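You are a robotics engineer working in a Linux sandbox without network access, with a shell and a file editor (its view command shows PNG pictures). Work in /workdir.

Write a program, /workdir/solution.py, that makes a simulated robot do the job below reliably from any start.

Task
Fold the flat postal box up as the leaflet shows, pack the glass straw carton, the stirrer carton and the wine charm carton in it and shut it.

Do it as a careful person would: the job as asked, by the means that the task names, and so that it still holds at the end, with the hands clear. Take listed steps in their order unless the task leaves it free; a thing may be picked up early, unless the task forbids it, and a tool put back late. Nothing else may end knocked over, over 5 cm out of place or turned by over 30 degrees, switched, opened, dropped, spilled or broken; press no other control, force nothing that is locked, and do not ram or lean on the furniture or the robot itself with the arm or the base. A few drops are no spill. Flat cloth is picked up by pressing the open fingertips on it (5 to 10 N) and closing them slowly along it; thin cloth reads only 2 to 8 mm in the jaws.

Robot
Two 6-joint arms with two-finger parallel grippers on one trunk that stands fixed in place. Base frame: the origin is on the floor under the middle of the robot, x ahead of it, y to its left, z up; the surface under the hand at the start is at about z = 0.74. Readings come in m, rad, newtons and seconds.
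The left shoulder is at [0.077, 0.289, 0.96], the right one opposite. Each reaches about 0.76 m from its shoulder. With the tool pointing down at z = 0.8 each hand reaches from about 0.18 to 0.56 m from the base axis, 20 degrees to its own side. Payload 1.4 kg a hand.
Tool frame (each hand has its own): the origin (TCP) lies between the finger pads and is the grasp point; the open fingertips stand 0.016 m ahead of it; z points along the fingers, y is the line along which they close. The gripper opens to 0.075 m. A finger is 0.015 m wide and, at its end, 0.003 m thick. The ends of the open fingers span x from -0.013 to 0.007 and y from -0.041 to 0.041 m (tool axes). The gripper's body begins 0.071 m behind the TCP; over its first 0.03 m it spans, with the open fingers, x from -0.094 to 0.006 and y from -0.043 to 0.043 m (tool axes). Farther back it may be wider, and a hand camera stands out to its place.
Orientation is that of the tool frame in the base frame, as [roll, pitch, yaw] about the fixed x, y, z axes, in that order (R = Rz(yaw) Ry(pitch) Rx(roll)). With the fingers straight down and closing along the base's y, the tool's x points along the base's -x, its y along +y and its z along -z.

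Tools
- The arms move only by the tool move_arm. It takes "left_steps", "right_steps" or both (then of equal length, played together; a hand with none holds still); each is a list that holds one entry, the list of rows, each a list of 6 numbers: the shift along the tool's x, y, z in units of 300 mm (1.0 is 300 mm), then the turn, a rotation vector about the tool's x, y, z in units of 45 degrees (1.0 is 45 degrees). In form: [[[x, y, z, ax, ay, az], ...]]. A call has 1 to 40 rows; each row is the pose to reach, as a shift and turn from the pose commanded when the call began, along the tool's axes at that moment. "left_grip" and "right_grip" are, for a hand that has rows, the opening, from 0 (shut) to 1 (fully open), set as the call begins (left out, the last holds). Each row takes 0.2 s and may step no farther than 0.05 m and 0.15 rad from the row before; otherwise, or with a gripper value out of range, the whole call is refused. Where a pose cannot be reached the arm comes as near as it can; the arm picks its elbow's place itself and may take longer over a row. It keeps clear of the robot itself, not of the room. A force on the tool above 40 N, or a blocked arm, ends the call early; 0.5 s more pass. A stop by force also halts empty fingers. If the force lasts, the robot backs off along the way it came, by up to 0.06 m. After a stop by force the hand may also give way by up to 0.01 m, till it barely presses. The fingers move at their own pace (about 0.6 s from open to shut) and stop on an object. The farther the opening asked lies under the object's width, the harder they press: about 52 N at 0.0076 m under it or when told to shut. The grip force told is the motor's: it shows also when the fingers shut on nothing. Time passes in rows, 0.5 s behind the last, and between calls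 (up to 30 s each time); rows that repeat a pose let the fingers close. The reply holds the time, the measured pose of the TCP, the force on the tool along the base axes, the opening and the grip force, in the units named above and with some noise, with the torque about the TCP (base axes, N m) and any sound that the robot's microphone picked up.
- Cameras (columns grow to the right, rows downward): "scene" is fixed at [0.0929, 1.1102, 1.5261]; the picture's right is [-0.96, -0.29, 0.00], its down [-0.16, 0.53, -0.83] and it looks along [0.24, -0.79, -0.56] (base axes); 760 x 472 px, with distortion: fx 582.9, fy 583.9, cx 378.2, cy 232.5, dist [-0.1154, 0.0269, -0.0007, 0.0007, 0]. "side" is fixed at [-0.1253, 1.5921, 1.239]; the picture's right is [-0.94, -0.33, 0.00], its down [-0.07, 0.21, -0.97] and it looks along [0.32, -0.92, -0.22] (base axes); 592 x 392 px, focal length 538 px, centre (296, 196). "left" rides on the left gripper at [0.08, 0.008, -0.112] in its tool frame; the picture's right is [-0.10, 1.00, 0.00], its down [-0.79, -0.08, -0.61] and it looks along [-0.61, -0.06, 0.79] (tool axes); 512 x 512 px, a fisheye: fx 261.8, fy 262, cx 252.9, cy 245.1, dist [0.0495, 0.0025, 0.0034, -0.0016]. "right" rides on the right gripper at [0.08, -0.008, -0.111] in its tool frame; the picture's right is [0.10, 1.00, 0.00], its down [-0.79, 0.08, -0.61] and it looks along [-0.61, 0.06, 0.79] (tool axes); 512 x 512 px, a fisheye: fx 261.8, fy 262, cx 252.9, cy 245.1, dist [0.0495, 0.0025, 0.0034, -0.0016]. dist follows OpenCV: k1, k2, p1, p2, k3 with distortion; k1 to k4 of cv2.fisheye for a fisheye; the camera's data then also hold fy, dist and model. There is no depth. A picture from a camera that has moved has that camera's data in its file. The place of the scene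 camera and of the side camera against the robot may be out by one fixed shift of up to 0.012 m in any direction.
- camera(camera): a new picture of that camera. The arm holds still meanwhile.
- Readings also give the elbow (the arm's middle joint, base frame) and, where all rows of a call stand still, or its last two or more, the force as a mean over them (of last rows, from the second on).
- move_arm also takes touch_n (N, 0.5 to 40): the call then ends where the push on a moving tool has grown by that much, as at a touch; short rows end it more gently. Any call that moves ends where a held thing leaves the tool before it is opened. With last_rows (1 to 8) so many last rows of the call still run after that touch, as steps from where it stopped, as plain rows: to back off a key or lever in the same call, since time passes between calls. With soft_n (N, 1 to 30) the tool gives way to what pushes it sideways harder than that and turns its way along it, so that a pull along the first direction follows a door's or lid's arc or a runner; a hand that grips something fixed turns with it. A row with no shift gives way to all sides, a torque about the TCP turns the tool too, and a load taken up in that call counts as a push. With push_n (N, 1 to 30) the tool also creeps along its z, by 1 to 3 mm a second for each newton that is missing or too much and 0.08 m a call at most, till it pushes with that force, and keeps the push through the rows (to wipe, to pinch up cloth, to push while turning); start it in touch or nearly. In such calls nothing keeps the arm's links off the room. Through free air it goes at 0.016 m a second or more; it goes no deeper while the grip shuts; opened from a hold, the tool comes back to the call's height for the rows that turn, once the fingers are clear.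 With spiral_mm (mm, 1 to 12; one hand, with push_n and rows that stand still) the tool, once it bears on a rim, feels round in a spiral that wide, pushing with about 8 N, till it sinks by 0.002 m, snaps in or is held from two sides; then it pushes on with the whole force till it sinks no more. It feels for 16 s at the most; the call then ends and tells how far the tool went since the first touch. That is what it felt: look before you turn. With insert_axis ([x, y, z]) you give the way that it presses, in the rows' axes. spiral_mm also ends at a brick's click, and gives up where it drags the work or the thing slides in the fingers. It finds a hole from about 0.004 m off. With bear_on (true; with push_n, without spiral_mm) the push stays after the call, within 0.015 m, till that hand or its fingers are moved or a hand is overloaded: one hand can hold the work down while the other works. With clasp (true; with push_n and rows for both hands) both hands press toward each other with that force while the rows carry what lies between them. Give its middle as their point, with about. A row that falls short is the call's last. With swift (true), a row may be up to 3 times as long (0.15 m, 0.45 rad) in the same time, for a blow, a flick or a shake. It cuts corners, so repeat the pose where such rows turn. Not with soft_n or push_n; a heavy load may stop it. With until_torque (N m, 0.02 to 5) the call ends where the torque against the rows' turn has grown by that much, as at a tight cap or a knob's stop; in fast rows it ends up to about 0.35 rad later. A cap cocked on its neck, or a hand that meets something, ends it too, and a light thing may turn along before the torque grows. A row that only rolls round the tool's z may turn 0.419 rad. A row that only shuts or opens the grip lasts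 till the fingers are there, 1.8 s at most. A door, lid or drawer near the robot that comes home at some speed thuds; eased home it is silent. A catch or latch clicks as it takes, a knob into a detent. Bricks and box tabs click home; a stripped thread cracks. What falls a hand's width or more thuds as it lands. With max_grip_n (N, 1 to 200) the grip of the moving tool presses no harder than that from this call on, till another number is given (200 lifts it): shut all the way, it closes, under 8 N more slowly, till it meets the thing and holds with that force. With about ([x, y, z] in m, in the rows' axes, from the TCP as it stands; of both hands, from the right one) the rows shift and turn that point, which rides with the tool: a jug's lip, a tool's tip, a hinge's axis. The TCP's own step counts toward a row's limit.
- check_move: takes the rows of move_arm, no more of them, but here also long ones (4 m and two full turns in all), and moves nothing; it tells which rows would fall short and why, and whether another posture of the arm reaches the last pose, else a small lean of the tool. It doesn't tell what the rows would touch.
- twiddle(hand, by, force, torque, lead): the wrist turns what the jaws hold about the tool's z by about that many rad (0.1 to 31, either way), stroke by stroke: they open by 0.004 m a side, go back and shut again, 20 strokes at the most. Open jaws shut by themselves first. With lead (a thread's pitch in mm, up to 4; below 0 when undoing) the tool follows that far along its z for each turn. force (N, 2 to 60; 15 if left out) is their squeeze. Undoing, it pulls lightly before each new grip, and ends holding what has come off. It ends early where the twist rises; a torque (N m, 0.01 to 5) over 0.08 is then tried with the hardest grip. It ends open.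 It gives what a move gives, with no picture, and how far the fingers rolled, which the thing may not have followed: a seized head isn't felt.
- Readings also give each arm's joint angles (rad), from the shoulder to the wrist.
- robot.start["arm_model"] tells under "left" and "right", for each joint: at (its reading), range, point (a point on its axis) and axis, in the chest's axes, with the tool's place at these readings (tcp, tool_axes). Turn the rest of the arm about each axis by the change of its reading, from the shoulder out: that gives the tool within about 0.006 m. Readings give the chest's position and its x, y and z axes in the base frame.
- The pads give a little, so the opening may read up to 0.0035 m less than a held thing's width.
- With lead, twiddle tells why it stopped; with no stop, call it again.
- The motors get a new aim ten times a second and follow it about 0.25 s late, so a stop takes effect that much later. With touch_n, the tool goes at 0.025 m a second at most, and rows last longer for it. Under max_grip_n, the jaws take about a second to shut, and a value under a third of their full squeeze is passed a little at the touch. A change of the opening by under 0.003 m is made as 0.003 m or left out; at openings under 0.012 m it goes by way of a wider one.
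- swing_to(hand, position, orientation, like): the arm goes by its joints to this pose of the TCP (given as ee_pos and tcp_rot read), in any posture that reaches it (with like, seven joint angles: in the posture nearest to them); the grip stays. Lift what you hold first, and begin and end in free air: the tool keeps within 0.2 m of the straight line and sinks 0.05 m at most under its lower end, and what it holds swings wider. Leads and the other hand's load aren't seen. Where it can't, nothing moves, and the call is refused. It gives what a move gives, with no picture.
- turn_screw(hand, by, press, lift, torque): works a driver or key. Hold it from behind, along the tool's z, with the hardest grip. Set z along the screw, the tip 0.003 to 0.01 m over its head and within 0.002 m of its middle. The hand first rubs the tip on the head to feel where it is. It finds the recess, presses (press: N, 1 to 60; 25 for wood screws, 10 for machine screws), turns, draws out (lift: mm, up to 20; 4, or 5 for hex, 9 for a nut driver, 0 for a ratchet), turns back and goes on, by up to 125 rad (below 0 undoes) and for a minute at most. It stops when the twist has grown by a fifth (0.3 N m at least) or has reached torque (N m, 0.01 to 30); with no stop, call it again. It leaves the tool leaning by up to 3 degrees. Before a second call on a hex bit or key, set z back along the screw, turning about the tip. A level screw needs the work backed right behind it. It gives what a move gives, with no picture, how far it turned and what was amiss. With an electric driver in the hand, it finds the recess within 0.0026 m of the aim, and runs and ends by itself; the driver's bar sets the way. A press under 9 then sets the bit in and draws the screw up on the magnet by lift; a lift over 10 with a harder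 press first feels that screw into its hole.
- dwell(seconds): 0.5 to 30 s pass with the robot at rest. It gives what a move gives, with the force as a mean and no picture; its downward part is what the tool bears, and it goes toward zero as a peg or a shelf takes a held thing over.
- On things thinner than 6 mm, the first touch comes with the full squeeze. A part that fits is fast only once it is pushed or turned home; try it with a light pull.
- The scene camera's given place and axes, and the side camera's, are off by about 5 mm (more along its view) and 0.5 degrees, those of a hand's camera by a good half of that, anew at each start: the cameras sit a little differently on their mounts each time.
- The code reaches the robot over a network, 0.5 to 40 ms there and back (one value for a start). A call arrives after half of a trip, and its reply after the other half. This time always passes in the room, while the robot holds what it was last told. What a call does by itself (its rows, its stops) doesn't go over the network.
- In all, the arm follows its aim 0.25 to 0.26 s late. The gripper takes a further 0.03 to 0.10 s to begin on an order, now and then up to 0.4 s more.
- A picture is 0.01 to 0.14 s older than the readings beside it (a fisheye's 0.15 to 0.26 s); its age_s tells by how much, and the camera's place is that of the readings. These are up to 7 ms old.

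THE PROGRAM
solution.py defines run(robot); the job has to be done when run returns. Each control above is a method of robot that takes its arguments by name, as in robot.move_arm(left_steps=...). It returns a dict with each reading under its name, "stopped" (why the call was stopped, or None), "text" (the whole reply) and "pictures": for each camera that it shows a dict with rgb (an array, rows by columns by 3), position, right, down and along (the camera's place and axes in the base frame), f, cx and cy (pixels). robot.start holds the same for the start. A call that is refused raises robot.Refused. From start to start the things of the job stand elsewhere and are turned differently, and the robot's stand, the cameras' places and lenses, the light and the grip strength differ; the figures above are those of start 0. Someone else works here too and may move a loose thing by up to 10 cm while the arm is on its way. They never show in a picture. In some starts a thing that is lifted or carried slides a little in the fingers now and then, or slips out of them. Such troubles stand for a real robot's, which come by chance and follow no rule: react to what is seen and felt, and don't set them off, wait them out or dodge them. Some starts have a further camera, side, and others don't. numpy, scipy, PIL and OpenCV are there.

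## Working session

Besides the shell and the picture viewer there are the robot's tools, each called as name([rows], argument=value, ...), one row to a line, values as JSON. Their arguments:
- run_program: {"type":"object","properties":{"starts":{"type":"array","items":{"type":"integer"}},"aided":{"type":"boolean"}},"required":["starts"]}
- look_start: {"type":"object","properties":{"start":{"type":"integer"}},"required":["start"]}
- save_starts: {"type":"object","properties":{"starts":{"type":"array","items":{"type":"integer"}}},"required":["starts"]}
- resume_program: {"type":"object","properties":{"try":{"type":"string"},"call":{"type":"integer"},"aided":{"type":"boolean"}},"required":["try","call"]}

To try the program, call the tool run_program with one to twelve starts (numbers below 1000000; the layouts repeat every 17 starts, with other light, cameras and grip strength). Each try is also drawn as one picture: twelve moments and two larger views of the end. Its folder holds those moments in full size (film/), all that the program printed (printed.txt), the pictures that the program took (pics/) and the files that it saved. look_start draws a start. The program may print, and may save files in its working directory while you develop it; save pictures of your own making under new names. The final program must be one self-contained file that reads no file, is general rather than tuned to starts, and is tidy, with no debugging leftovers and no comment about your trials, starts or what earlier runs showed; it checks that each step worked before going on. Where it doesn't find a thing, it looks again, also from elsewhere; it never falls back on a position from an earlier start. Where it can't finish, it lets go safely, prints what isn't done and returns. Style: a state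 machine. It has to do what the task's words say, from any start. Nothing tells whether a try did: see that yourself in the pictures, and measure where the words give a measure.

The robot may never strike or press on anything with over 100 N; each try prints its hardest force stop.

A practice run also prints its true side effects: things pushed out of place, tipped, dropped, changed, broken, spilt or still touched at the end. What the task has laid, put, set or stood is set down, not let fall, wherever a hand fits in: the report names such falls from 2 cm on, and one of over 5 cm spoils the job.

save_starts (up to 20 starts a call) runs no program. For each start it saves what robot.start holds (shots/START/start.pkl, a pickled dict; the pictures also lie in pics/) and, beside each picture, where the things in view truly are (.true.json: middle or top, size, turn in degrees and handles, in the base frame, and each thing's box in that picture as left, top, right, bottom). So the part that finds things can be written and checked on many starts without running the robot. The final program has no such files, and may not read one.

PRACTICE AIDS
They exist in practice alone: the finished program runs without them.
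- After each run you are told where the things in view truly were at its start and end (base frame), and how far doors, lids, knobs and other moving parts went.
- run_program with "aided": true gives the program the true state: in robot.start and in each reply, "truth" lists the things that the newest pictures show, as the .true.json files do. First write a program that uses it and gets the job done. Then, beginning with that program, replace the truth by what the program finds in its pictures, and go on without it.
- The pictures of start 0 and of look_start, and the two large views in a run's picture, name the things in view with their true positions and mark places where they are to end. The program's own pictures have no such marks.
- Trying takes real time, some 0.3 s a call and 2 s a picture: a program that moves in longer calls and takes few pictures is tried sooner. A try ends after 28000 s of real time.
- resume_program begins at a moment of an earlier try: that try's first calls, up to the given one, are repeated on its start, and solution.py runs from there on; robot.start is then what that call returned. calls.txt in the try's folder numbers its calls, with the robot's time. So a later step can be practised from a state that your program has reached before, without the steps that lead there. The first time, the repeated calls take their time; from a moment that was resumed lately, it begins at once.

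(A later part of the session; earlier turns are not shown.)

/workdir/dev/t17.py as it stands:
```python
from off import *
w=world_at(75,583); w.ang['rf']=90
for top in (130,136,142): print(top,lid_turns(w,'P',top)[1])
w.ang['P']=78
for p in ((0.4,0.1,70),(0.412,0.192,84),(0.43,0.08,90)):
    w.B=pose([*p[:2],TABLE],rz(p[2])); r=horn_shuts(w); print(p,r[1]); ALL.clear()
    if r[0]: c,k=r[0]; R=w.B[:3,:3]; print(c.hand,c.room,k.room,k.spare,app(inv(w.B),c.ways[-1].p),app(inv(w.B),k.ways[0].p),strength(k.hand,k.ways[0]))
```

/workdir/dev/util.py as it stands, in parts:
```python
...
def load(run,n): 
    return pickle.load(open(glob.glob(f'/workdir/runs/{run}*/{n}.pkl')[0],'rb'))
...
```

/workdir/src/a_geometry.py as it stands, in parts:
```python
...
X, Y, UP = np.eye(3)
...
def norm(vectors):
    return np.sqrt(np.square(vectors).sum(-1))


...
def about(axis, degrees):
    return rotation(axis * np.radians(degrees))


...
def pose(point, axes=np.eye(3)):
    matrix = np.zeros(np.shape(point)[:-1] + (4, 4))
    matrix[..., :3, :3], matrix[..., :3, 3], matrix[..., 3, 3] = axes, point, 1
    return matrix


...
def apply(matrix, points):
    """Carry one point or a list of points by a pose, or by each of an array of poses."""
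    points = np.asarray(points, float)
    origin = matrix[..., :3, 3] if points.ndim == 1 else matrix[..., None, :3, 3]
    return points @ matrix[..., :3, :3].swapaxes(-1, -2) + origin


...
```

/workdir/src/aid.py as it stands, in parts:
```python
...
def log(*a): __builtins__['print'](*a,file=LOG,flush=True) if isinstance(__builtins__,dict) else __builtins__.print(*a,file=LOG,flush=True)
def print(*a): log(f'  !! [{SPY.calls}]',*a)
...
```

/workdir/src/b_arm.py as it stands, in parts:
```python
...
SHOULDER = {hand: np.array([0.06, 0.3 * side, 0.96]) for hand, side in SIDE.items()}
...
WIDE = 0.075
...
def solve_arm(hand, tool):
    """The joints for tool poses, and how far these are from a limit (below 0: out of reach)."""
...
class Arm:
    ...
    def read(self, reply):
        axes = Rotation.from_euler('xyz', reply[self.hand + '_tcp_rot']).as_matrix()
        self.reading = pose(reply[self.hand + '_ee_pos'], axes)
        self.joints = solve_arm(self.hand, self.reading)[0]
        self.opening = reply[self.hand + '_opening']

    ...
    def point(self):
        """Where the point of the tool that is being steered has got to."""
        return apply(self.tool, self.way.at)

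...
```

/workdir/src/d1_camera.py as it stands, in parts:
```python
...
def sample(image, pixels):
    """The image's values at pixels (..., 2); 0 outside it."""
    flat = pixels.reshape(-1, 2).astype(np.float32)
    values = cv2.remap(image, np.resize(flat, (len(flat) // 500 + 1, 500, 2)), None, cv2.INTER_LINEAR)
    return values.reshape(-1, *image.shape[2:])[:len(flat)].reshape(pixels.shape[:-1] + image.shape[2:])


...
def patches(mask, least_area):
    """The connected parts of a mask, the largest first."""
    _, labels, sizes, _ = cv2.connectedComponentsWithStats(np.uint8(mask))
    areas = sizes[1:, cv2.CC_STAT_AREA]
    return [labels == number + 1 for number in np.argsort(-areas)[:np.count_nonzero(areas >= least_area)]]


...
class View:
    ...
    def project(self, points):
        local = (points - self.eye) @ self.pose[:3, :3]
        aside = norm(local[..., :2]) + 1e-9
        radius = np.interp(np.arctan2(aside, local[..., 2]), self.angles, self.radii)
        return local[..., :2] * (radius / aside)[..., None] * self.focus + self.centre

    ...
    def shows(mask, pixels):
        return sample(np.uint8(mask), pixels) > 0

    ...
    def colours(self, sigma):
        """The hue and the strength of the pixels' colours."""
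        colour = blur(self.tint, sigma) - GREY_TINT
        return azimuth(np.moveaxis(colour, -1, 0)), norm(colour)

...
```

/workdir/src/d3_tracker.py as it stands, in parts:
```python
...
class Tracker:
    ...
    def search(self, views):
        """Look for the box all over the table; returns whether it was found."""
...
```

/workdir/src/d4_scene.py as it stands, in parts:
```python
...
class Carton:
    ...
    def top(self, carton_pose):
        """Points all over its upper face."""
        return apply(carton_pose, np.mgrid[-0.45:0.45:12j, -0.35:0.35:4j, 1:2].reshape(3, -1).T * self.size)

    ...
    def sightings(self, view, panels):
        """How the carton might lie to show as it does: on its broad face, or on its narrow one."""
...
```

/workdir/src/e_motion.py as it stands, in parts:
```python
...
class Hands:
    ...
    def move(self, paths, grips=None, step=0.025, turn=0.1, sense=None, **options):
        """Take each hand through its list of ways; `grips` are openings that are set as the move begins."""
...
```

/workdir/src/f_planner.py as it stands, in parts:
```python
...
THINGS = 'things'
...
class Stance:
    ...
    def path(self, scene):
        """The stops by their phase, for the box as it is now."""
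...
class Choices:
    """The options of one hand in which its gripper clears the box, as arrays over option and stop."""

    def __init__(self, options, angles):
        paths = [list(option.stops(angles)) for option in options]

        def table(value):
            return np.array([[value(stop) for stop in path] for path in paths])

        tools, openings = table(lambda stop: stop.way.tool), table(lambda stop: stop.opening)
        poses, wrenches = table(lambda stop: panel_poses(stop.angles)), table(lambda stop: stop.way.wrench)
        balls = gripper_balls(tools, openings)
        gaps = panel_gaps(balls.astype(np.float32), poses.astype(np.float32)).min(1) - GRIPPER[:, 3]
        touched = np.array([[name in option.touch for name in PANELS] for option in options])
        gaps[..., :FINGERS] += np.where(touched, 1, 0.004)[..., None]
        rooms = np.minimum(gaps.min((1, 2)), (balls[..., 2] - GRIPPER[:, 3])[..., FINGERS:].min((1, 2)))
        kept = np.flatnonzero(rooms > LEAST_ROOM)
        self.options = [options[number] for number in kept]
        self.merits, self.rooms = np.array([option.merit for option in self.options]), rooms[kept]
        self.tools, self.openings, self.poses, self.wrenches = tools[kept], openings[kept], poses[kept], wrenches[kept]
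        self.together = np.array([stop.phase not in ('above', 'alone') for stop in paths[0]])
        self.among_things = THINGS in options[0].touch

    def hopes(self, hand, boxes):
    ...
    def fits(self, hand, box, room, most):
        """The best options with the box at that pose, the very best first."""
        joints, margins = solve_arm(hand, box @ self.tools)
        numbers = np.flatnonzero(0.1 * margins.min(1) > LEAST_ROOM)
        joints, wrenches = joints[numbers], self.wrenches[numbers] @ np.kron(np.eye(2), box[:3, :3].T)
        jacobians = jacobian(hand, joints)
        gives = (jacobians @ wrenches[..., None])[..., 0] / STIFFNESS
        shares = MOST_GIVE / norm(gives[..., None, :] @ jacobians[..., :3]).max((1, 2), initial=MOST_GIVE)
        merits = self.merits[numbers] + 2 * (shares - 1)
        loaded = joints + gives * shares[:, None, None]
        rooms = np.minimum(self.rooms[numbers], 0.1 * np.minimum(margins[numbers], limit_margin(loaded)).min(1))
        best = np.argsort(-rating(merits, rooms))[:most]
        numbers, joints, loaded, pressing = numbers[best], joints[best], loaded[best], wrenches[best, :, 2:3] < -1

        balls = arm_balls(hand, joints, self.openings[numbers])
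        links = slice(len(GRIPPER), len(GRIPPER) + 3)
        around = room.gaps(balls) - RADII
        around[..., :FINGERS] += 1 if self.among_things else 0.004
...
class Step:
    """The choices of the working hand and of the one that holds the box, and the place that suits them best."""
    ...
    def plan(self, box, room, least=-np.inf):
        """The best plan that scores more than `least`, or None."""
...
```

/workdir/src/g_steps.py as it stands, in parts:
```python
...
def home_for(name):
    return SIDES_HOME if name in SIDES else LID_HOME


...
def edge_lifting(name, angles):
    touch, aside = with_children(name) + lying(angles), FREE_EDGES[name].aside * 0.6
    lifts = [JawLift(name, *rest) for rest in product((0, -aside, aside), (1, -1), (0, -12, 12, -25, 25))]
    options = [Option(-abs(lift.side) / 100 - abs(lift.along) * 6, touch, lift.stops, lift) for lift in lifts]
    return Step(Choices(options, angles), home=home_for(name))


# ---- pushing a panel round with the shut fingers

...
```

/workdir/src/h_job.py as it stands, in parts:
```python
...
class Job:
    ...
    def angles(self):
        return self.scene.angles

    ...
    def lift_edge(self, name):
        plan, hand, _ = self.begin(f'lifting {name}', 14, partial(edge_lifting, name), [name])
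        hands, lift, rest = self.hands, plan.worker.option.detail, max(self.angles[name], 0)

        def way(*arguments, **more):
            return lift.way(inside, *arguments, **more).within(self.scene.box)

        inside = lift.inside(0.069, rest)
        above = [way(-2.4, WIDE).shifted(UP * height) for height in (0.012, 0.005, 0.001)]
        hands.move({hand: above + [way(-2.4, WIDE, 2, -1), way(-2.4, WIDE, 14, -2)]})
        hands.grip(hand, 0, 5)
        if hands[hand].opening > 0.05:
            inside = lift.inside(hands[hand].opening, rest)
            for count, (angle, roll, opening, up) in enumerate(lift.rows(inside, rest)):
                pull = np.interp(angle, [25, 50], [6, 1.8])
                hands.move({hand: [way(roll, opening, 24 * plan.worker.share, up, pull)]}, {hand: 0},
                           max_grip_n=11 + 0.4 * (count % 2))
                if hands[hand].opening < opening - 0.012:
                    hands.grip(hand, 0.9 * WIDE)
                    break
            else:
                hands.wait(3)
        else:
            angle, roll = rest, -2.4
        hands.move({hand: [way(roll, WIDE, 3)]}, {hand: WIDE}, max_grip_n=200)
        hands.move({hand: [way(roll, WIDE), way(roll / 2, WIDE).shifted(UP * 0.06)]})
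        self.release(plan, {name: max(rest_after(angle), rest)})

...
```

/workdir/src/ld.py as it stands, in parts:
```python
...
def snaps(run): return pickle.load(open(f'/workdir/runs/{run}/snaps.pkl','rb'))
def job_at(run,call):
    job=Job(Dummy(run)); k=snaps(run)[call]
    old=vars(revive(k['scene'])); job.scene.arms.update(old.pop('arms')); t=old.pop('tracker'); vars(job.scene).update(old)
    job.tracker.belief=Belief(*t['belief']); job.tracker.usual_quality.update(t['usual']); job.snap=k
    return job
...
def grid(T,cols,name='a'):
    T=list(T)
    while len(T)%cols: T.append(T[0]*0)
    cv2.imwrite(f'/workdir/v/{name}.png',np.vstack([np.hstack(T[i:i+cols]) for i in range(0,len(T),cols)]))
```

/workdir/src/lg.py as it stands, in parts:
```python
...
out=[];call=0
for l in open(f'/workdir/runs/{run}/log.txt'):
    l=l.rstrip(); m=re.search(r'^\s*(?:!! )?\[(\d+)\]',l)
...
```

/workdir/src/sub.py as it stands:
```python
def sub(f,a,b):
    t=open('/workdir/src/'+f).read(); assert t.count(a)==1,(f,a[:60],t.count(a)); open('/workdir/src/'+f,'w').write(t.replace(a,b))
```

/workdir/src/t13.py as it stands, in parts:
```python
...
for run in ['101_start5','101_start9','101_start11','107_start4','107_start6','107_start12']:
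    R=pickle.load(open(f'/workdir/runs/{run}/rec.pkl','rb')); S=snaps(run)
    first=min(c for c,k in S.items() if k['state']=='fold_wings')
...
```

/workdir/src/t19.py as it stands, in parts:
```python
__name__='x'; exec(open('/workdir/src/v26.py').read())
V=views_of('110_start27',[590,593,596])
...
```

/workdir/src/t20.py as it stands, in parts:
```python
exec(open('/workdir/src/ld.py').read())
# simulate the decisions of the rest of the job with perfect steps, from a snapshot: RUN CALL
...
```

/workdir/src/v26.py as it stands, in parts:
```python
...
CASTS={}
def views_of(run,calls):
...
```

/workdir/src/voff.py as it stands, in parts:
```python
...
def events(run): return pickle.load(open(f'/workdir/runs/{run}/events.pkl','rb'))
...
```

```bash
cd /workdir/src; cat > t21.py <<'E'
exec(open('/workdir/src/ld.py').read())
import re
EDGE_MARGIN=-0.01
for run in sys.argv[1:]:
    S=snaps(run); L=open(f'/workdir/runs/{run}/log.txt').read(); R=pickle.load(open(f'/workdir/runs/{run}/rec.pkl','rb'))
    for m in re.finditer(r'\[(\d+)\] t=\S+ cpu=\S+ lifting (\w+)\n(?:[^\[].*\n)*?.*plan (\S+) (\w) z(\[.*?\]) at (\[.*?\]) -> \^(\S+) \| \w+ (\S+)',L):
        c=int(m[1])
        if c not in S: continue
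        job=job_at(run,c); p=edge_lifting(m[2],job.angles).plan(job.scene.box,job.scene.room)
        if not p: continue
        w=p.worker.path(job.scene)['work'][0].way; q=solve_arm(p.worker.hand,w.tool)[0]
        print(run[4:],c,m[2],m[3],m[4],'%.2f'%p.worker.share,p.worker.option.detail[1:],'reach %.2f'%norm(w.point[:2]-SHOULDER[p.worker.hand][:2]),'from %.0f'%job.angles[m[2]],'peak',m[7],'rest',m[8])
E
python3 t21.py 110_start24 110_start31 110_start19 110_start32 110_start33 110_start34 109_start1 109_start20 109_start22 109_start29
```

```text
start24 40 side_r 2.0 l 1.00 (0, 1, 0) reach 0.40 from -0 peak 0 rest 0/10
start24 65 side_l 2.0 l 1.00 (0, 1, 0) reach 0.39 from 0 peak 31 rest 12/12
start24 87 side_l 2.0 l 1.00 (0, 1, 0) reach 0.40 from 12 peak 38 rest 16/17
start24 109 side_l 2.0 l 1.00 (0, 1, 0) reach 0.40 from 16 peak 43 rest 18/19
start24 179 side_r 1.2 r 0.70 (0, -1, 25) reach 0.54 from -0 peak 9 rest 0/0
start24 199 side_r 1.1 r 0.69 (0, -1, 25) reach 0.54 from 0 peak 11 rest 0/0
start24 220 side_r 1.1 r 0.69 (0, -1, 25) reach 0.55 from 0 peak 8 rest 0/0
start24 240 side_r 1.1 r 0.68 (0, -1, 25) reach 0.55 from 0 peak 8 rest 0/0
start24 259 side_r 1.0 r 0.71 (0.03, -1, 25) reach 0.53 from 0 peak 9 rest 0/0
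start24 279 side_r 1.0 l 0.71 (0.03, -1, 25) reach 0.48 from 0 peak 15 rest 2/1
start24 325 side_r 1.1 l 0.69 (0, -1, 25) reach 0.49 from 0 peak 13 rest 2/1
start24 347 side_r 1.2 l 0.86 (0.03, -1, 12) reach 0.46 from 2 peak 24 rest 8/8
start24 370 side_r 1.3 l 0.87 (0.03, -1, 12) reach 0.46 from 8 peak 32 rest 13/13
start24 703 wing_l 1.9 l 1.00 (0, -1, 0) reach 0.24 from 0 peak 8 rest 0/-0
start24 725 wing_l 2.0 l 1.00 (0, 1, 0) reach 0.26 from 0 peak 32 rest 15/13
start24 749 wing_l 2.0 l 1.00 (0, 1, 0) reach 0.26 from 15 peak 39 rest 14/16
start24 771 wing_l 2.0 l 1.00 (0, 1, 0) reach 0.26 from 14 peak 38 rest 14/16
start24 791 wing_l 2.0 l 1.00 (0, 1, 0) reach 0.26 from 14 peak 42 rest 16/18
start24 861 wing_r 2.0 l 1.00 (0, 1, 0) reach 0.31 from 0 peak 16 rest 4/4
start24 882 wing_r 2.0 l 1.00 (0, 1, 0) reach 0.31 from 4 peak 35 rest 14/15
start24 905 wing_r 2.0 l 1.00 (0, 1, 0) reach 0.31 from 14 peak 48 rest 23/23
start31 40 side_l 2.0 l 1.00 (0, 1, 0) reach 0.34 from 0 peak 28 rest 10/10
start31 62 side_l 2.0 l 1.00 (0, 1, 0) reach 0.34 from 10 peak 36 rest 14/14
start31 84 side_l 2.0 l 1.00 (0, 1, 0) reach 0.34 from 14 peak 41 rest 18/18
start31 157 side_r 1.2 l 0.71 (0, 1, 25) reach 0.49 from -0 peak 10 rest -0/0
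start31 179 side_r 1.3 l 0.72 (0, 1, 12) reach 0.48 from -0 peak 8 rest -1/0
start31 198 side_r 1.4 l 0.79 (0.03, 1, 0) reach 0.45 from -1 peak 7 rest -0/0
start31 217 side_r 1.7 l 0.99 (0.03, -1, 0) reach 0.44 from -0 peak 17 rest 4/4
start31 238 side_r 1.8 l 1.00 (0.03, -1, 0) reach 0.43 from 4 peak 25 rest 8/8
start31 260 side_r 1.8 l 1.00 (0.03, -1, 0) reach 0.43 from 8 peak 31 rest 13/12
start31 282 side_r 1.9 l 1.00 (0, -1, 0) reach 0.44 from 13 peak 37 rest 14/15
start31 304 side_r 2.0 l 1.00 (0, -1, 0) reach 0.43 from 14 peak 35 rest 15/15
start31 715 wing_l 2.0 l 1.00 (0, -1, 0) reach 0.30 from 7 peak 36 rest 15/13
start31 738 wing_l 2.0 l 1.00 (0, -1, 0) reach 0.30 from 15 peak 45 rest 23/21
start31 796 wing_r 2.0 l 1.00 (0, 1, 0) reach 0.32 from 0 peak 33 rest 13/14
start31 819 wing_r 2.0 l 1.00 (0, 1, 0) reach 0.32 from 13 peak 36 rest 15/15
start31 840 wing_r 2.0 l 1.00 (0, 1, 0) reach 0.32 from 15 peak 43 rest 18/18
start19 40 side_l 2.0 l 1.00 (0, 1, 0) reach 0.39 from -0 peak 28 rest 9/10
start19 62 side_l 2.0 l 1.00 (0, 1, 0) reach 0.39 from 9 peak 39 rest 16/17
start19 84 side_l 2.0 l 1.00 (0, 1, 0) reach 0.38 from 16 peak 46 rest 20/22
start19 159 side_r 1.9 l 0.99 (0, -1, 12) reach 0.45 from -0 peak 26 rest 8/9
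start19 182 side_r 1.9 l 1.00 (0, -1, 12) reach 0.45 from 8 peak 37 rest 16/16
start19 204 side_r 1.9 l 1.00 (0, -1, 12) reach 0.44 from 16 peak 45 rest 19/22
start19 562 wing_l 2.0 l 1.00 (0, 1, 0) reach 0.29 from -0 peak 34 rest 7/14
start19 584 wing_l 2.0 l 1.00 (0, 1, 0) reach 0.29 from 7 peak 46 rest 19/19
start19 655 wing_r 2.0 l 1.00 (0, 1, 0) reach 0.31 from -0 peak 32 rest 12/13
start19 678 wing_r 2.0 l 1.00 (0, 1, 0) reach 0.31 from 12 peak 45 rest 20/22
start32 40 side_r 2.0 l 1.00 (0, -1, 0) reach 0.40 from -0 peak 13 rest 2/1
start32 60 side_r 2.0 l 1.00 (0, -1, 0) reach 0.40 from 2 peak 26 rest 8/9
start32 83 side_r 2.0 l 1.00 (0, -1, 0) reach 0.39 from 8 peak 16 rest 10/10
start32 100 side_r 2.0 l 1.00 (0, -1, 0) reach 0.39 from 10 peak 38 rest 17/16
start32 195 side_l 2.0 l 1.00 (0, 1, 0) reach 0.36 from 6 peak 34 rest 12/14
start32 219 side_l 2.0 l 1.00 (0, 1, 0) reach 0.36 from 12 peak 35 rest 14/15
start32 240 side_l 2.0 l 1.00 (0, 1, 0) reach 0.36 from 14 peak 44 rest 19/20
start32 753 wing_r 2.0 l 1.00 (0, 1, 0) reach 0.31 from 0 peak 25 rest 8/10
start32 776 wing_r 2.0 l 1.00 (0, 1, 0) reach 0.31 from 8 peak 28 rest 9/10
start32 796 wing_r 2.0 l 1.00 (0, 1, 0) reach 0.30 from 9 peak 36 rest 14/16
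start32 819 wing_r 2.0 l 1.00 (0, 1, 0) reach 0.30 from 14 peak 40 rest 16/17
start32 840 wing_r 2.0 l 1.00 (0, 1, 0) reach 0.30 from 16 peak 39 rest 16/18
start33 40 side_r 2.0 l 1.00 (0, -1, 0) reach 0.38 from -0 peak 28 rest 8/10
start33 62 side_r 2.0 l 1.00 (0, -1, 0) reach 0.38 from 8 peak 38 rest 18/17
start33 133 side_l 2.0 l 1.00 (0, 1, 0) reach 0.33 from -0 peak 29 rest 10/11
start33 156 side_l 2.0 l 1.00 (0, 1, 0) reach 0.33 from 10 peak 40 rest 18/18
start33 540 wing_l 2.0 l 1.00 (0, -1, 0) reach 0.28 from 13 peak 49 rest 26/24
start33 598 wing_r 2.0 l 1.00 (0, 1, 0) reach 0.30 from 0 peak 32 rest 13/13
start33 621 wing_r 2.0 l 1.00 (0, 1, 0) reach 0.30 from 13 peak 47 rest 22/23
start34 41 side_r 2.0 l 1.00 (0, -1, 0) reach 0.39 from -0 peak 18 rest 4/3
start34 62 side_r 2.0 l 1.00 (0, -1, 0) reach 0.39 from 4 peak 26 rest 8/9
start34 85 side_r 2.0 l 1.00 (0, -1, 0) reach 0.39 from 8 peak 36 rest 16/15
start34 107 side_r 2.0 l 1.00 (0, -1, 0) reach 0.39 from 16 peak 37 rest 18/17
start34 178 side_l 2.0 l 1.00 (0, 1, 0) reach 0.34 from -0 peak 28 rest 10/11
start34 201 side_l 2.0 l 1.00 (0, 1, 0) reach 0.34 from 10 peak 40 rest 17/18
start34 223 side_l 2.0 l 1.00 (0, 1, 0) reach 0.34 from 17 peak 45 rest 21/22
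start34 603 wing_l 2.0 l 1.00 (0, 1, 0) reach 0.33 from 0 peak 3 rest 1/1
start34 616 wing_l 2.0 l 1.00 (0, 1, 0) reach 0.33 from 1 peak 32 rest 11/13
start34 638 wing_l 2.0 l 1.00 (0, 1, 0) reach 0.33 from 11 peak 46 rest 21/22
start34 709 wing_r 2.0 l 1.00 (0, 1, 0) reach 0.31 from 0 peak 34 rest 13/15
start34 732 wing_r 2.0 l 1.00 (0, 1, 0) reach 0.31 from 13 peak 45 rest 18/19
start1 41 side_l 2.0 l 1.00 (0, 1, 0) reach 0.32 from -0 peak 18 rest 5/5
start1 62 side_l 2.0 l 1.00 (0, 1, 0) reach 0.32 from 5 peak 27 rest 8/10
start1 105 side_l 2.0 l 1.00 (0, 1, 0) reach 0.32 from 12 peak 36 rest 14/15
start1 128 side_l 2.0 l 1.00 (0, 1, 0) reach 0.32 from 14 peak 45 rest 20/21
start1 199 side_r 2.0 l 1.00 (0, -1, 0) reach 0.35 from -0 peak 18 rest 4/5
start1 221 side_r 2.0 l 1.00 (0, -1, 0) reach 0.35 from 4 peak 27 rest 8/10
start1 244 side_r 2.0 l 1.00 (0, -1, 0) reach 0.35 from 8 peak 31 rest 12/12
start1 267 side_r 2.0 l 1.00 (0, -1, 0) reach 0.34 from 12 peak 31 rest 12/13
start1 314 side_r 2.0 l 1.00 (0, -1, 0) reach 0.34 from 13 peak 37 rest 16/16
start1 739 wing_l 2.0 l 1.00 (0, 1, 0) reach 0.33 from 0 peak 32 rest 10/13
start1 761 wing_l 2.0 l 1.00 (0, 1, 0) reach 0.33 from 10 peak 45 rest 21/21
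start1 832 wing_r 2.0 l 1.00 (0, 1, 0) reach 0.31 from 0 peak 20 rest 6/6
start1 854 wing_r 2.0 l 1.00 (0, 1, 0) reach 0.31 from 6 peak 37 rest 15/16
start1 877 wing_r 2.0 l 1.00 (0, 1, 0) reach 0.31 from 15 peak 40 rest 17/18
start1 898 wing_r 2.0 l 1.00 (0, 1, 0) reach 0.31 from 17 peak 38 rest 17/19
start20 42 side_r 2.0 l 1.00 (0, -1, 0) reach 0.39 from 0 peak 19 rest 6/5
start20 63 side_r 2.0 l 1.00 (0, -1, 0) reach 0.39 from 6 peak 34 rest 14/14
start20 85 side_r 2.0 l 1.00 (0, -1, 0) reach 0.39 from 14 peak 43 rest 20/20
start20 172 side_l 2.0 l 1.00 (0, 1, 0) reach 0.29 from -0 peak 18 rest 6/5
start20 194 side_l 2.0 l 1.00 (0, 1, 0) reach 0.29 from 6 peak 35 rest 16/15
start20 216 side_l 2.0 l 1.00 (0, 1, 0) reach 0.29 from 16 peak 43 rest 20/20
start20 632 wing_l 2.0 l 1.00 (0, -1, 0) reach 0.28 from 13 peak 48 rest 25/23
start20 689 wing_r 2.0 l 1.00 (0, 1, 0) reach 0.30 from 0 peak 33 rest 13/14
start20 712 wing_r 2.0 l 1.00 (0, 1, 0) reach 0.31 from 13 peak 47 rest 23/23
start22 41 side_l 2.0 l 1.00 (0, -1, 0) reach 0.26 from -0 peak 28 rest 9/10
start22 63 side_l 2.0 l 1.00 (0, -1, 0) reach 0.26 from 9 peak 39 rest 16/17
start22 86 side_l 2.0 l 1.00 (0, -1, 0) reach 0.26 from 16 peak 47 rest 22/23
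start22 207 side_r 2.0 l 1.00 (0, -1, 0) reach 0.43 from 8 peak 37 rest 15/16
start22 229 side_r 2.0 l 1.00 (0, -1, 0) reach 0.43 from 15 peak 42 rest 18/20
start22 584 wing_l 2.0 l 1.00 (0, 1, 0) reach 0.29 from 0 peak 33 rest 11/14
start22 606 wing_l 2.0 l 1.00 (0, 1, 0) reach 0.28 from 11 peak 47 rest 19/23
start22 678 wing_r 2.0 l 1.00 (0, 1, 0) reach 0.30 from 0 peak 33 rest 12/14
start22 701 wing_r 2.0 l 1.00 (0, 1, 0) reach 0.30 from 12 peak 47 rest 21/22
start29 40 side_l 2.0 l 1.00 (0, 1, 0) reach 0.31 from -0 peak 28 rest 8/10
start29 62 side_l 2.0 l 1.00 (0, 1, 0) reach 0.31 from 8 peak 38 rest 16/16
start29 85 side_l 2.0 l 1.00 (0, 1, 0) reach 0.31 from 16 peak 45 rest 20/21
start29 195 side_r 2.0 l 1.00 (0, -1, 0) reach 0.43 from 8 peak 37 rest 16/16
start29 218 side_r 2.0 l 1.00 (0, -1, 0) reach 0.43 from 16 peak 45 rest 20/22
start29 589 wing_l 2.0 l 1.00 (0, -1, 0) reach 0.30 from 13 peak 49 rest 24/24
start29 650 wing_r 2.0 l 1.00 (0, 1, 0) reach 0.31 from -0 peak 34 rest 12/14
start29 673 wing_r 2.0 l 1.00 (0, 1, 0) reach 0.31 from 12 peak 49 rest 22/24
```

```bash
cd /workdir/src; python3 - <<'E'
from sub import sub
sub('f_planner.py','''    """The options of one hand in which its gripper clears the box, as arrays over option and stop."""

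    def __init__(self, options, angles):''','''    """The options of one hand in which its gripper clears the box, as arrays over option and stop.

    They are of no use where the arm is too weak for `least_share` of their forces.
    """

    def __init__(self, options, angles, least_share=0):''')
sub('f_planner.py',"""        self.among_things = THINGS in options[0].touch
""","""        self.among_things, self.least_share = THINGS in options[0].touch, least_share
""")
sub('f_planner.py',"""        merits = self.merits[numbers] + 2 * (shares - 1)
""","""        merits = np.where(shares > self.least_share, self.merits[numbers] + 2 * (shares - 1), -np.inf)
""")
sub('g_steps.py',"""    return Step(Choices(options, angles), home=home_for(name))


# ---- pushing""","""    return Step(Choices(options, angles, least_share=0.9), home=home_for(name))


# ---- pushing""")
sub('h_job.py',"""            angle, roll = rest, -2.4
""","""            angle, roll = rest, -2.4
            hands.move({hand: [way(roll, WIDE)]})
""")
E
python3 t17.py 1 0 1 2 3 4 5 6 7 8 > /tmp/a.txt & python3 t17.py 1 9 10 11 12 13 14 15 16 > /tmp/b.txt; wait; cat /tmp/a.txt /tmp/b.txt
```

```text
0 [ 0.39  0.17 -1.94] lr2.0 fr2.0 ll2.0 fl1.8 OK cpu 5
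0 [0.31 0.22 1.63] lr2.0 fr2.0 ll2.0 fl1.7 OK cpu 5
0 [0.33 0.24 0.98] lr2.0 fr2.0 ll2.0 fl1.5 OK cpu 5
1 [  0.35   0.16 -16.3 ] ll2.0 fl1.9 lr2.0 fr1.7 OK cpu 5
1 [  0.25   0.14 -20.16] ll1.8 fl1.8 slide lr2.0 fr1.3 OK cpu 4
1 [  0.45   0.17 -18.64] lr2.0 fr2.0 ll2.0 fl1.4 OK cpu 5
2 [0.45 0.14 0.63] ll2.0 fl1.8 lr1.8 fr1.7 OK cpu 5
2 [0.43 0.24 8.69] lr2.0 fr1.9 ll2.0 fl1.6 OK cpu 4
2 [ 0.37  0.09 -0.77] ll2.0 fl2.0 lr1.3 fr1.6 OK cpu 5
3 [  0.47   0.35 -10.66] lr2.0 slide fr1.9 ll2.0 slide fl1.6 OK cpu 7
3 [  0.56   0.3  -13.68] lr1.9 slide fr0.9 ll1.8 slide fl1.6 OK cpu 8
3 [ 0.56  0.38 -5.35] drag lr1.9 fr1.9 ll2.0 slide fl1.6 OK cpu 6
4 [ 0.43  0.23 25.98] lr2.0 fr1.8 ll2.0 fl1.7 OK cpu 4
4 [ 0.43  0.13 20.51] ll2.0 fl1.9 slide lr2.0 fr1.3 OK cpu 5
4 [ 0.42  0.13 25.19] ll2.0 fl1.9 lr1.1 fr1.6 OK cpu 4
5 [  0.39   0.29 116.  ] lr2.0 drag fr1.5 slide ll1.8 fl1.3 OK cpu 6
5 [  0.44   0.37 118.57] ll2.0 fl0.4 slide lr2.0 fr1.3 OK cpu 5
5 [  0.31   0.35 111.99] lr2.0 drag fr1.3 slide ll1.8 fl1.3 OK cpu 6
6 [ 0.42  0.25 46.72] ll2.0 fl1.6 lr2.0 slide fr1.9 OK cpu 5
6 [ 0.41  0.15 44.21] ll2.0 fl1.8 slide lr2.0 slide slide fr1.9 OK cpu 8
6 [ 0.43  0.35 38.86] ll2.0 slide fl1.4 lr2.0 slide fr1.9 OK cpu 7
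7 [ 0.46  0.08 25.84] ll2.0 fl1.9 lr1.1 fr1.4 OK cpu 4
7 [ 0.49  0.18 12.65] ll2.0 fl1.7 slide lr2.0 fr1.5 OK cpu 4
7 [ 0.48  0.18 23.46] ll2.0 fl1.8 slide lr2.0 fr1.5 OK cpu 4
8 [ 0.48  0.2  66.88] ll2.0 fl1.7 slide lr2.0 fr1.3 OK cpu 4
8 [ 0.58  0.17 55.02] ll1.7 slide fl1.8 lr2.0 fr1.9 OK cpu 6
8 [ 0.46  0.11 73.08] ll2.0 fl1.7 slide lr2.0 fr1.3 OK cpu 4
9 [ 0.42  0.16 78.99] ll2.0 drag fl1.5 slide lr2.0 fr1.3 OK cpu 6
9 [ 0.34  0.22 82.56] lr2.0 drag fr1.3 slide ll1.8 fl1.4 OK cpu 6
9 [ 0.36  0.24 81.91] lr2.0 drag fr1.3 slide ll1.8 fl1.4 OK cpu 6
10 [ 0.48  0.18 62.59] ll2.0 fl1.8 slide lr2.0 fr1.3 OK cpu 5
10 [ 0.39  0.16 58.73] ll2.0 fl1.5 lr1.6 fr1.2 OK cpu 4
10 [ 0.58  0.19 60.25] ll1.8 slide fl1.9 lr2.0 fr1.9 OK cpu 6
11 [  0.41   0.2  131.02] ll2.0 fl1.8 slide lr2.0 fr1.3 OK cpu 5
11 [  0.39   0.3  139.07] ll2.0 fl1.7 slide lr2.0 fr1.3 OK cpu 6
11 [  0.33   0.14 129.62] lr2.0 fr1.9 slide ll1.8 fl1.4 OK cpu 5
12 [ 0.44  0.16 64.87] ll2.0 fl1.6 slide lr2.0 fr1.3 OK cpu 5
12 [ 0.52  0.12 61.85] ll2.0 fl1.8 slide lr2.0 fr1.3 OK cpu 5
12 [ 0.53  0.19 70.17] ll2.0 slide fl1.9 lr2.0 fr1.9 OK cpu 6
13 [ 0.42  0.09 -1.13] ll2.0 fl1.9 lr1.7 fr2.0 OK cpu 4
13 [ 0.43 -0.01 -6.59] ll2.0 fl2.0 slide lr2.0 fr1.6 OK cpu 5
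13 [ 0.41 -0.01 -1.91] ll2.0 fl2.0 slide lr2.0 fr1.6 OK cpu 4
14 [ 0.47  0.21 52.06] ll2.0 fl1.7 slide lr2.0 fr1.2 OK cpu 4
14 [ 0.53  0.29 54.62] ll2.0 slide fl1.8 lr2.0 fr1.5 OK cpu 5
14 [ 0.4   0.28 48.05] ll2.0 fl1.6 lr2.0 slide fr1.9 OK cpu 6
15 [ 0.4   0.17 -7.39] lr2.0 fr2.0 ll2.0 fl1.8 OK cpu 5
15 [ 0.4   0.07 -9.9 ] ll2.0 fl2.0 slide lr2.0 fr1.3 OK cpu 5
15 [  0.42   0.26 -15.25] lr2.0 fr2.0 ll2.0 slide fl1.9 OK cpu 6
16 [ 0.41  0.25 10.86] lr2.0 fr1.6 ll2.0 fl1.4 OK cpu 4
16 [ 0.44  0.34 -2.33] lr2.0 slide fr1.9 ll1.9 fl1.7 OK cpu 6
16 [0.43 0.35 8.48] lr2.0 slide fr1.9 ll1.9 fl1.6 OK cpu 6
```

```bash
cd /workdir/src; grep -n "False\|does not show" ../runs/110_*/log.txt | grep -v search | head -30; cat > v27.py <<'E'
__name__='x'; exec(open('/workdir/src/v26.py').read())
T=[]
for run,calls,ci in [('110_start19',[853],None),('110_start19',[871],None),('110_start24',[1107],2),('110_start31',[1056],None),('110_start32',[1005],None),('110_start32',[1074],None)]:
    S=snaps(run); k=max(c for c in S if c<calls[0]); job=job_at(run,k)
    L=open(f'/workdir/runs/{run}/log.txt').read(); nm=re.search(rf'\[{calls[0]}\] (\w+)',L)[1]; c=[c for c in job.scene.cartons if c.name.startswith(nm)][0]
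    for v in views_of(run,calls):
        im=np.uint8(v.rgb-4)[...,::-1].copy()
        for p in c.patches(v): cv2.drawContours(im,cv2.findContours(np.uint8(p),0,1)[0],-1,(0,255,0))
        t=v.info['seen'][c.name]; P=pose(np.array(t['centre'])-UP*c.size[2]/2,about(UP,t['yaw']))
        px=v.project(c.top(P))
        for q in px[::5]: cv2.circle(im,tuple(np.int32(q)),1,(255,255,0))
        hue,st=v.colours(0.5); print(run,calls,c.name,c.hues,'cast',v.cast,'usual',CASTS[run,v.name],[(round(s.merit,2)) for s in c.sightings(v,job.scene.panels)])
        print('   hue',np.percentile(sample(np.float32(hue)%360,px),[10,30,50,70,90]),'str',np.percentile(sample(np.float32(st),px),[10,30,50,70,90]),'shade',np.percentile(sample(v.shade,px),[10,50,90]))
        T.append(im)
grid(T,3)
E
python3 v27.py
```

```text
../runs/110_start19/log.txt:82:   [853] glass s False 
../runs/110_start19/log.txt:85:   [871] stirrer False 
../runs/110_start19/log.txt:86:   [871] stirrer does not show
../runs/110_start24/log.txt:106:   [1107] wine ch False 
../runs/110_start24/log.txt:107:   [1107] wine ch does not show
../runs/110_start24/log.txt:110:   [1123] wine ch False 
../runs/110_start24/log.txt:111:   [1123] wine ch does not show
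../runs/110_start24/log.txt:114:   [1139] wine ch False 
../runs/110_start24/log.txt:115:   [1139] wine ch does not show
../runs/110_start31/log.txt:99:   [1047] stirrer does not show
../runs/110_start31/log.txt:101:   [1056] wine ch False 
../runs/110_start31/log.txt:102:   [1056] wine ch does not show
../runs/110_start31/log.txt:105:   [1073] wine ch False 
../runs/110_start31/log.txt:106:   [1073] wine ch does not show
../runs/110_start31/log.txt:109:   [1090] wine ch False 
../runs/110_start31/log.txt:110:   [1090] wine ch does not show
../runs/110_start31/log.txt:113:   [1107] wine ch False 
../runs/110_start31/log.txt:114:   [1107] wine ch does not show
../runs/110_start31/log.txt:117:   [1123] stirrer does not show
../runs/110_start32/log.txt:91:   [1005] stirrer False 
../runs/110_start32/log.txt:92:   [1005] stirrer does not show
../runs/110_start32/log.txt:95:   [1022] stirrer False 
../runs/110_start32/log.txt:96:   [1022] stirrer does not show
../runs/110_start32/log.txt:99:   [1039] stirrer False 
../runs/110_start32/log.txt:100:   [1039] stirrer does not show
../runs/110_start32/log.txt:103:   [1056] stirrer False 
../runs/110_start32/log.txt:104:   [1056] stirrer does not show
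../runs/110_start32/log.txt:107:   [1074] wine ch False 
../runs/110_start32/log.txt:108:   [1074] wine ch does not show
../runs/110_start32/log.txt:111:   [1091] wine ch False 
110_start19 [853] glass straw carton (155, 210) cast [ 0.007 -0.013] usual [-0.032 -0.047] [np.float64(0.33), np.float64(0.32), np.float64(-0.19), np.float64(-0.3)]
   hue [195.296 205.913 208.541 211.561 214.193] str [0.16  0.174 0.187 0.202 0.309] shade [4.754 5.221 5.366]
110_start19 [871] stirrer carton (-90, -36) cast [ 0.012 -0.013] usual [-0.032 -0.047] [np.float64(0.37), np.float64(0.34), np.float64(-0.06), np.float64(0.02)]
   hue [246.994 255.268 270.691 279.947 286.886] str [0.11  0.133 0.18  0.217 0.299] shade [4.6   4.941 5.301]
110_start24 [1107] wine charm carton (-32, 25) cast [ 0.033 -0.089] usual [-0.015 -0.125] [np.float64(0.41), np.float64(-0.14)]
   hue [297.053 320.564 329.042 329.87  331.586] str [0.142 0.22  0.266 0.331 0.345] shade [4.918 5.018 5.136]
110_start31 [1056] wine charm carton (-32, 25) cast [0.052 0.008] usual [-0.041 -0.076] [np.float64(-0.44)]
   hue [238.387 301.816 318.4   318.916 320.037] str [0.135 0.203 0.352 0.408 0.416] shade [4.921 5.042 5.186]
110_start32 [1005] stirrer carton (-90, -36) cast [ 0.005 -0.024] usual [-0.039 -0.07 ] [np.float64(-0.04), np.float64(0.15), np.float64(-0.31)]
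   hue [242.798 246.976 253.501 263.455 288.577] str [0.167 0.186 0.2   0.232 0.413] shade [4.604 5.061 5.252]
110_start32 [1074] wine charm carton (-32, 25) cast [ 0.01  -0.028] usual [-0.039 -0.07 ] [np.float64(-0.37), np.float64(0.14), np.float64(-0.59)]
   hue [277.433 296.255 305.937 316.156 328.14 ] str [0.136 0.154 0.177 0.23  0.298] shade [4.985 5.174 5.268]
```

View /workdir/v/a.png

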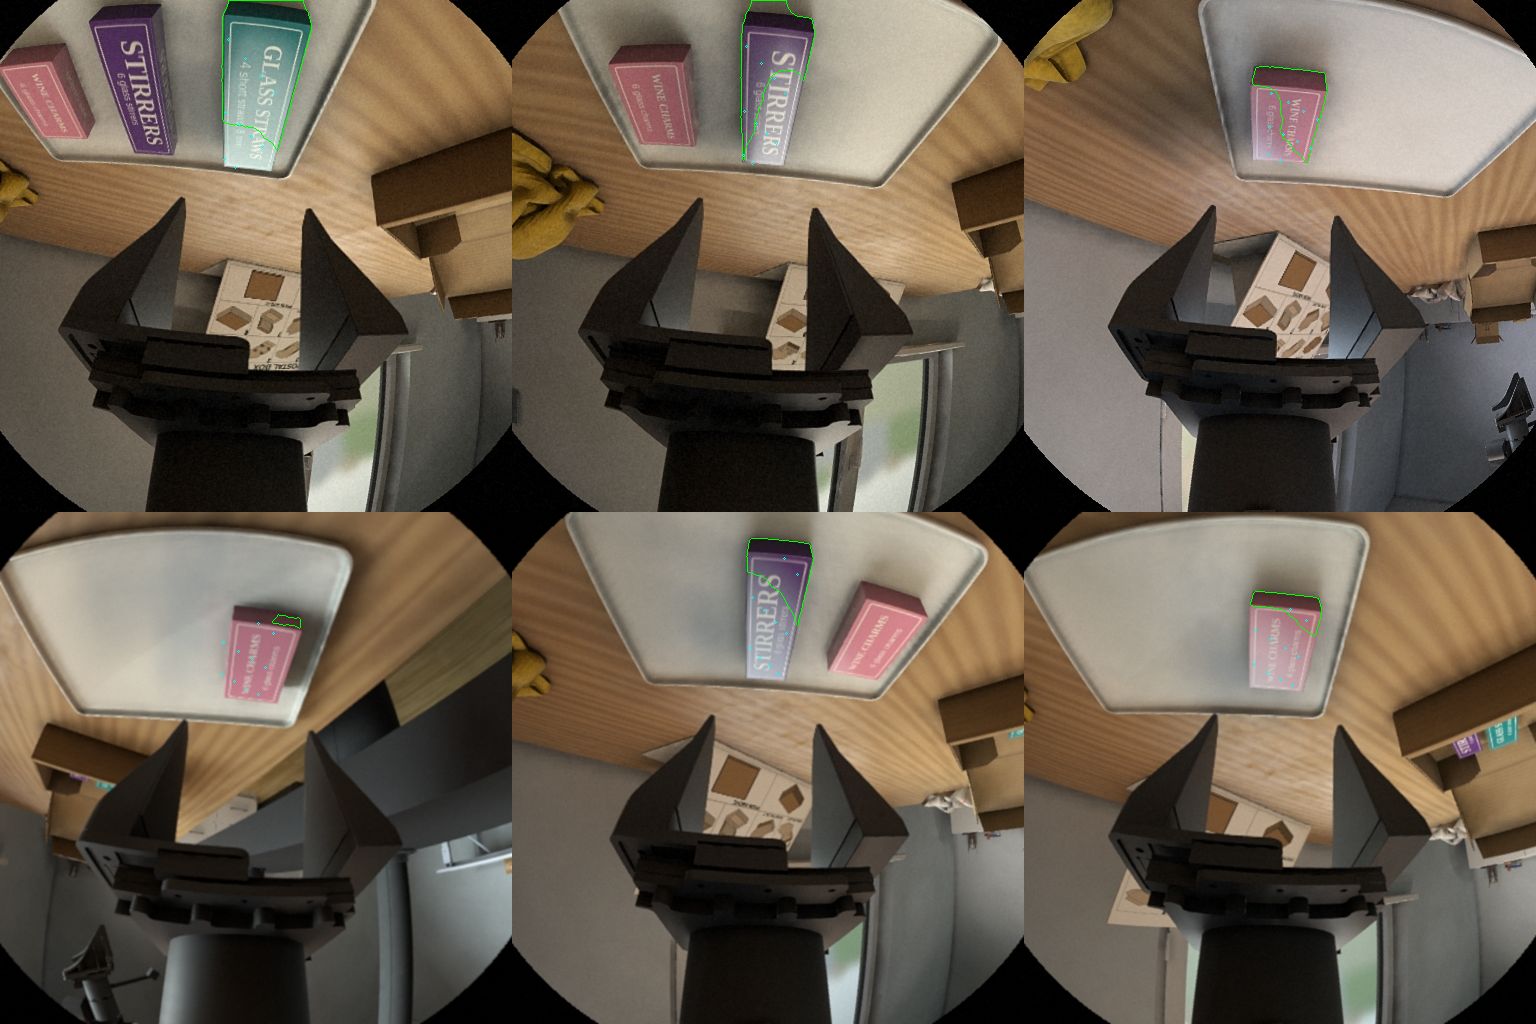

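```bash
cd /workdir/src; cat > v28.py <<'E'
__name__='x'; exec(open('/workdir/src/v26.py').read())
# tint of the tray beside the cartons, raw, in every hand view that shows it
for run in sys.argv[1:]:
    E=[e for e in pickle.load(open(f'/workdir/runs/{run}/events.pkl','rb')) if e[0]=='see']
    T0=E[0][3]['seen']; tr=[e[3]['seen'].get('white order tray') for e in E]; tr=[t for t in tr if t]
    if not tr: print(run,'no tray',list(T0)[:30]); continue
    tr=tr[0]; P=pose(np.array(tr['centre']),about(UP,tr['yaw'])); G=apply(P,np.mgrid[-0.4:0.4:20j,-0.4:0.4:20j,0:1].reshape(3,-1).T*tr['size'])
    for v in views_of(run,range(2000)):
        if v.name!='right': continue
        px=v.project(G); ok=v.shows(v.open,px)
        if ok.mean()<0.5: continue
        t=sample(v.tint,px)[ok]+v.cast; s=sample(v.shade,px)[ok]; m=s>np.percentile(s,60)
        print(run,v.info['call'],'tray',np.median(t[m],0),'shade %.2f'%np.median(s[m]),'cast',v.cast,'dist %.2f'%norm(v.eye-P[:3,3]))
E
python3 v28.py 110_start31 110_start24 | cut -c1-150
```

```text
110_start31 8 tray [0.038 0.07 ] shade 5.26 cast [-0.04  -0.075] dist 0.40
110_start31 386 tray [0.047 0.087] shade 4.97 cast [-0.024 -0.072] dist 0.29
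110_start31 501 tray [0.042 0.061] shade 4.85 cast [-0.025 -0.063] dist 0.35
110_start31 542 tray [0.044 0.077] shade 4.98 cast [-0.048 -0.083] dist 0.26
110_start31 769 tray [0.038 0.043] shade 5.10 cast [-0.033 -0.07 ] dist 0.30
110_start31 995 tray [0.052 0.077] shade 4.96 cast [0.062 0.033] dist 0.20
110_start31 1031 tray [0.035 0.075] shade 5.22 cast [ 0.025 -0.013] dist 0.19
110_start31 1056 tray [0.037 0.089] shade 5.27 cast [0.052 0.008] dist 0.22
110_start31 1065 tray [0.035 0.085] shade 5.39 cast [-0.001 -0.056] dist 0.40
110_start31 1073 tray [0.036 0.089] shade 5.20 cast [ 0.04  -0.001] dist 0.22
110_start31 1082 tray [0.035 0.085] shade 5.32 cast [ 0.002 -0.054] dist 0.40
110_start31 1090 tray [0.037 0.088] shade 5.29 cast [0.041 0.002] dist 0.22
110_start31 1099 tray [0.035 0.084] shade 5.33 cast [-0.001 -0.055] dist 0.40
110_start31 1107 tray [0.037 0.088] shade 5.30 cast [ 0.039 -0.007] dist 0.22
110_start24 8 tray [0.07  0.041] shade 5.14 cast [-0.015 -0.125] dist 0.48
110_start24 62 tray [0.067 0.036] shade 5.17 cast [-0.021 -0.129] dist 0.48
110_start24 136 tray [0.072 0.028] shade 5.16 cast [-0.027 -0.139] dist 0.42
110_start24 442 tray [ 0.092 -0.001] shade 5.07 cast [-0.009 -0.136] dist 0.35
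110_start24 520 tray [0.079 0.012] shade 5.18 cast [-0.028 -0.15 ] dist 0.41
110_start24 523 tray [0.066 0.047] shade 5.12 cast [-0.039 -0.156] dist 0.51
110_start24 616 tray [0.054 0.042] shade 5.22 cast [-0.038 -0.15 ] dist 0.47
110_start24 626 tray [0.071 0.04 ] shade 5.29 cast [-0.035 -0.149] dist 0.37
110_start24 639 tray [ 0.07  -0.002] shade 5.01 cast [ 0.019 -0.1  ] dist 0.33
110_start24 685 tray [0.056 0.013] shade 5.08 cast [ 0.007 -0.118] dist 0.48
110_start24 932 tray [0.066 0.023] shade 5.18 cast [-0.013 -0.127] dist 0.55
110_start24 1017 tray [0.059 0.043] shade 5.27 cast [ 0.018 -0.104] dist 0.47
110_start24 1043 tray [ 0.032 -0.017] shade 5.14 cast [ 0.058 -0.059] dist 0.22
110_start24 1076 tray [0.043 0.033] shade 5.28 cast [ 0.04  -0.078] dist 0.20
110_start24 1099 tray [0.045 0.035] shade 5.22 cast [ 0.023 -0.095] dist 0.48
110_start24 1107 tray [0.046 0.039] shade 5.34 cast [ 0.033 -0.089] dist 0.22
110_start24 1116 tray [0.044 0.036] shade 5.18 cast [ 0.024 -0.094] dist 0.48
110_start24 1123 tray [0.046 0.04 ] shade 5.30 cast [ 0.035 -0.087] dist 0.22
110_start24 1132 tray [0.043 0.036] shade 5.30 cast [ 0.02  -0.099] dist 0.48
110_start24 1139 tray [0.047 0.039] shade 5.32 cast [ 0.033 -0.088] dist 0.22
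110_start24 1159 tray [0.045 0.04 ] shade 5.39 cast [ 0.02  -0.105] dist 0.46
110_start24 1167 tray [0.045 0.042] shade 5.43 cast [ 0.024 -0.103] dist 0.43
```

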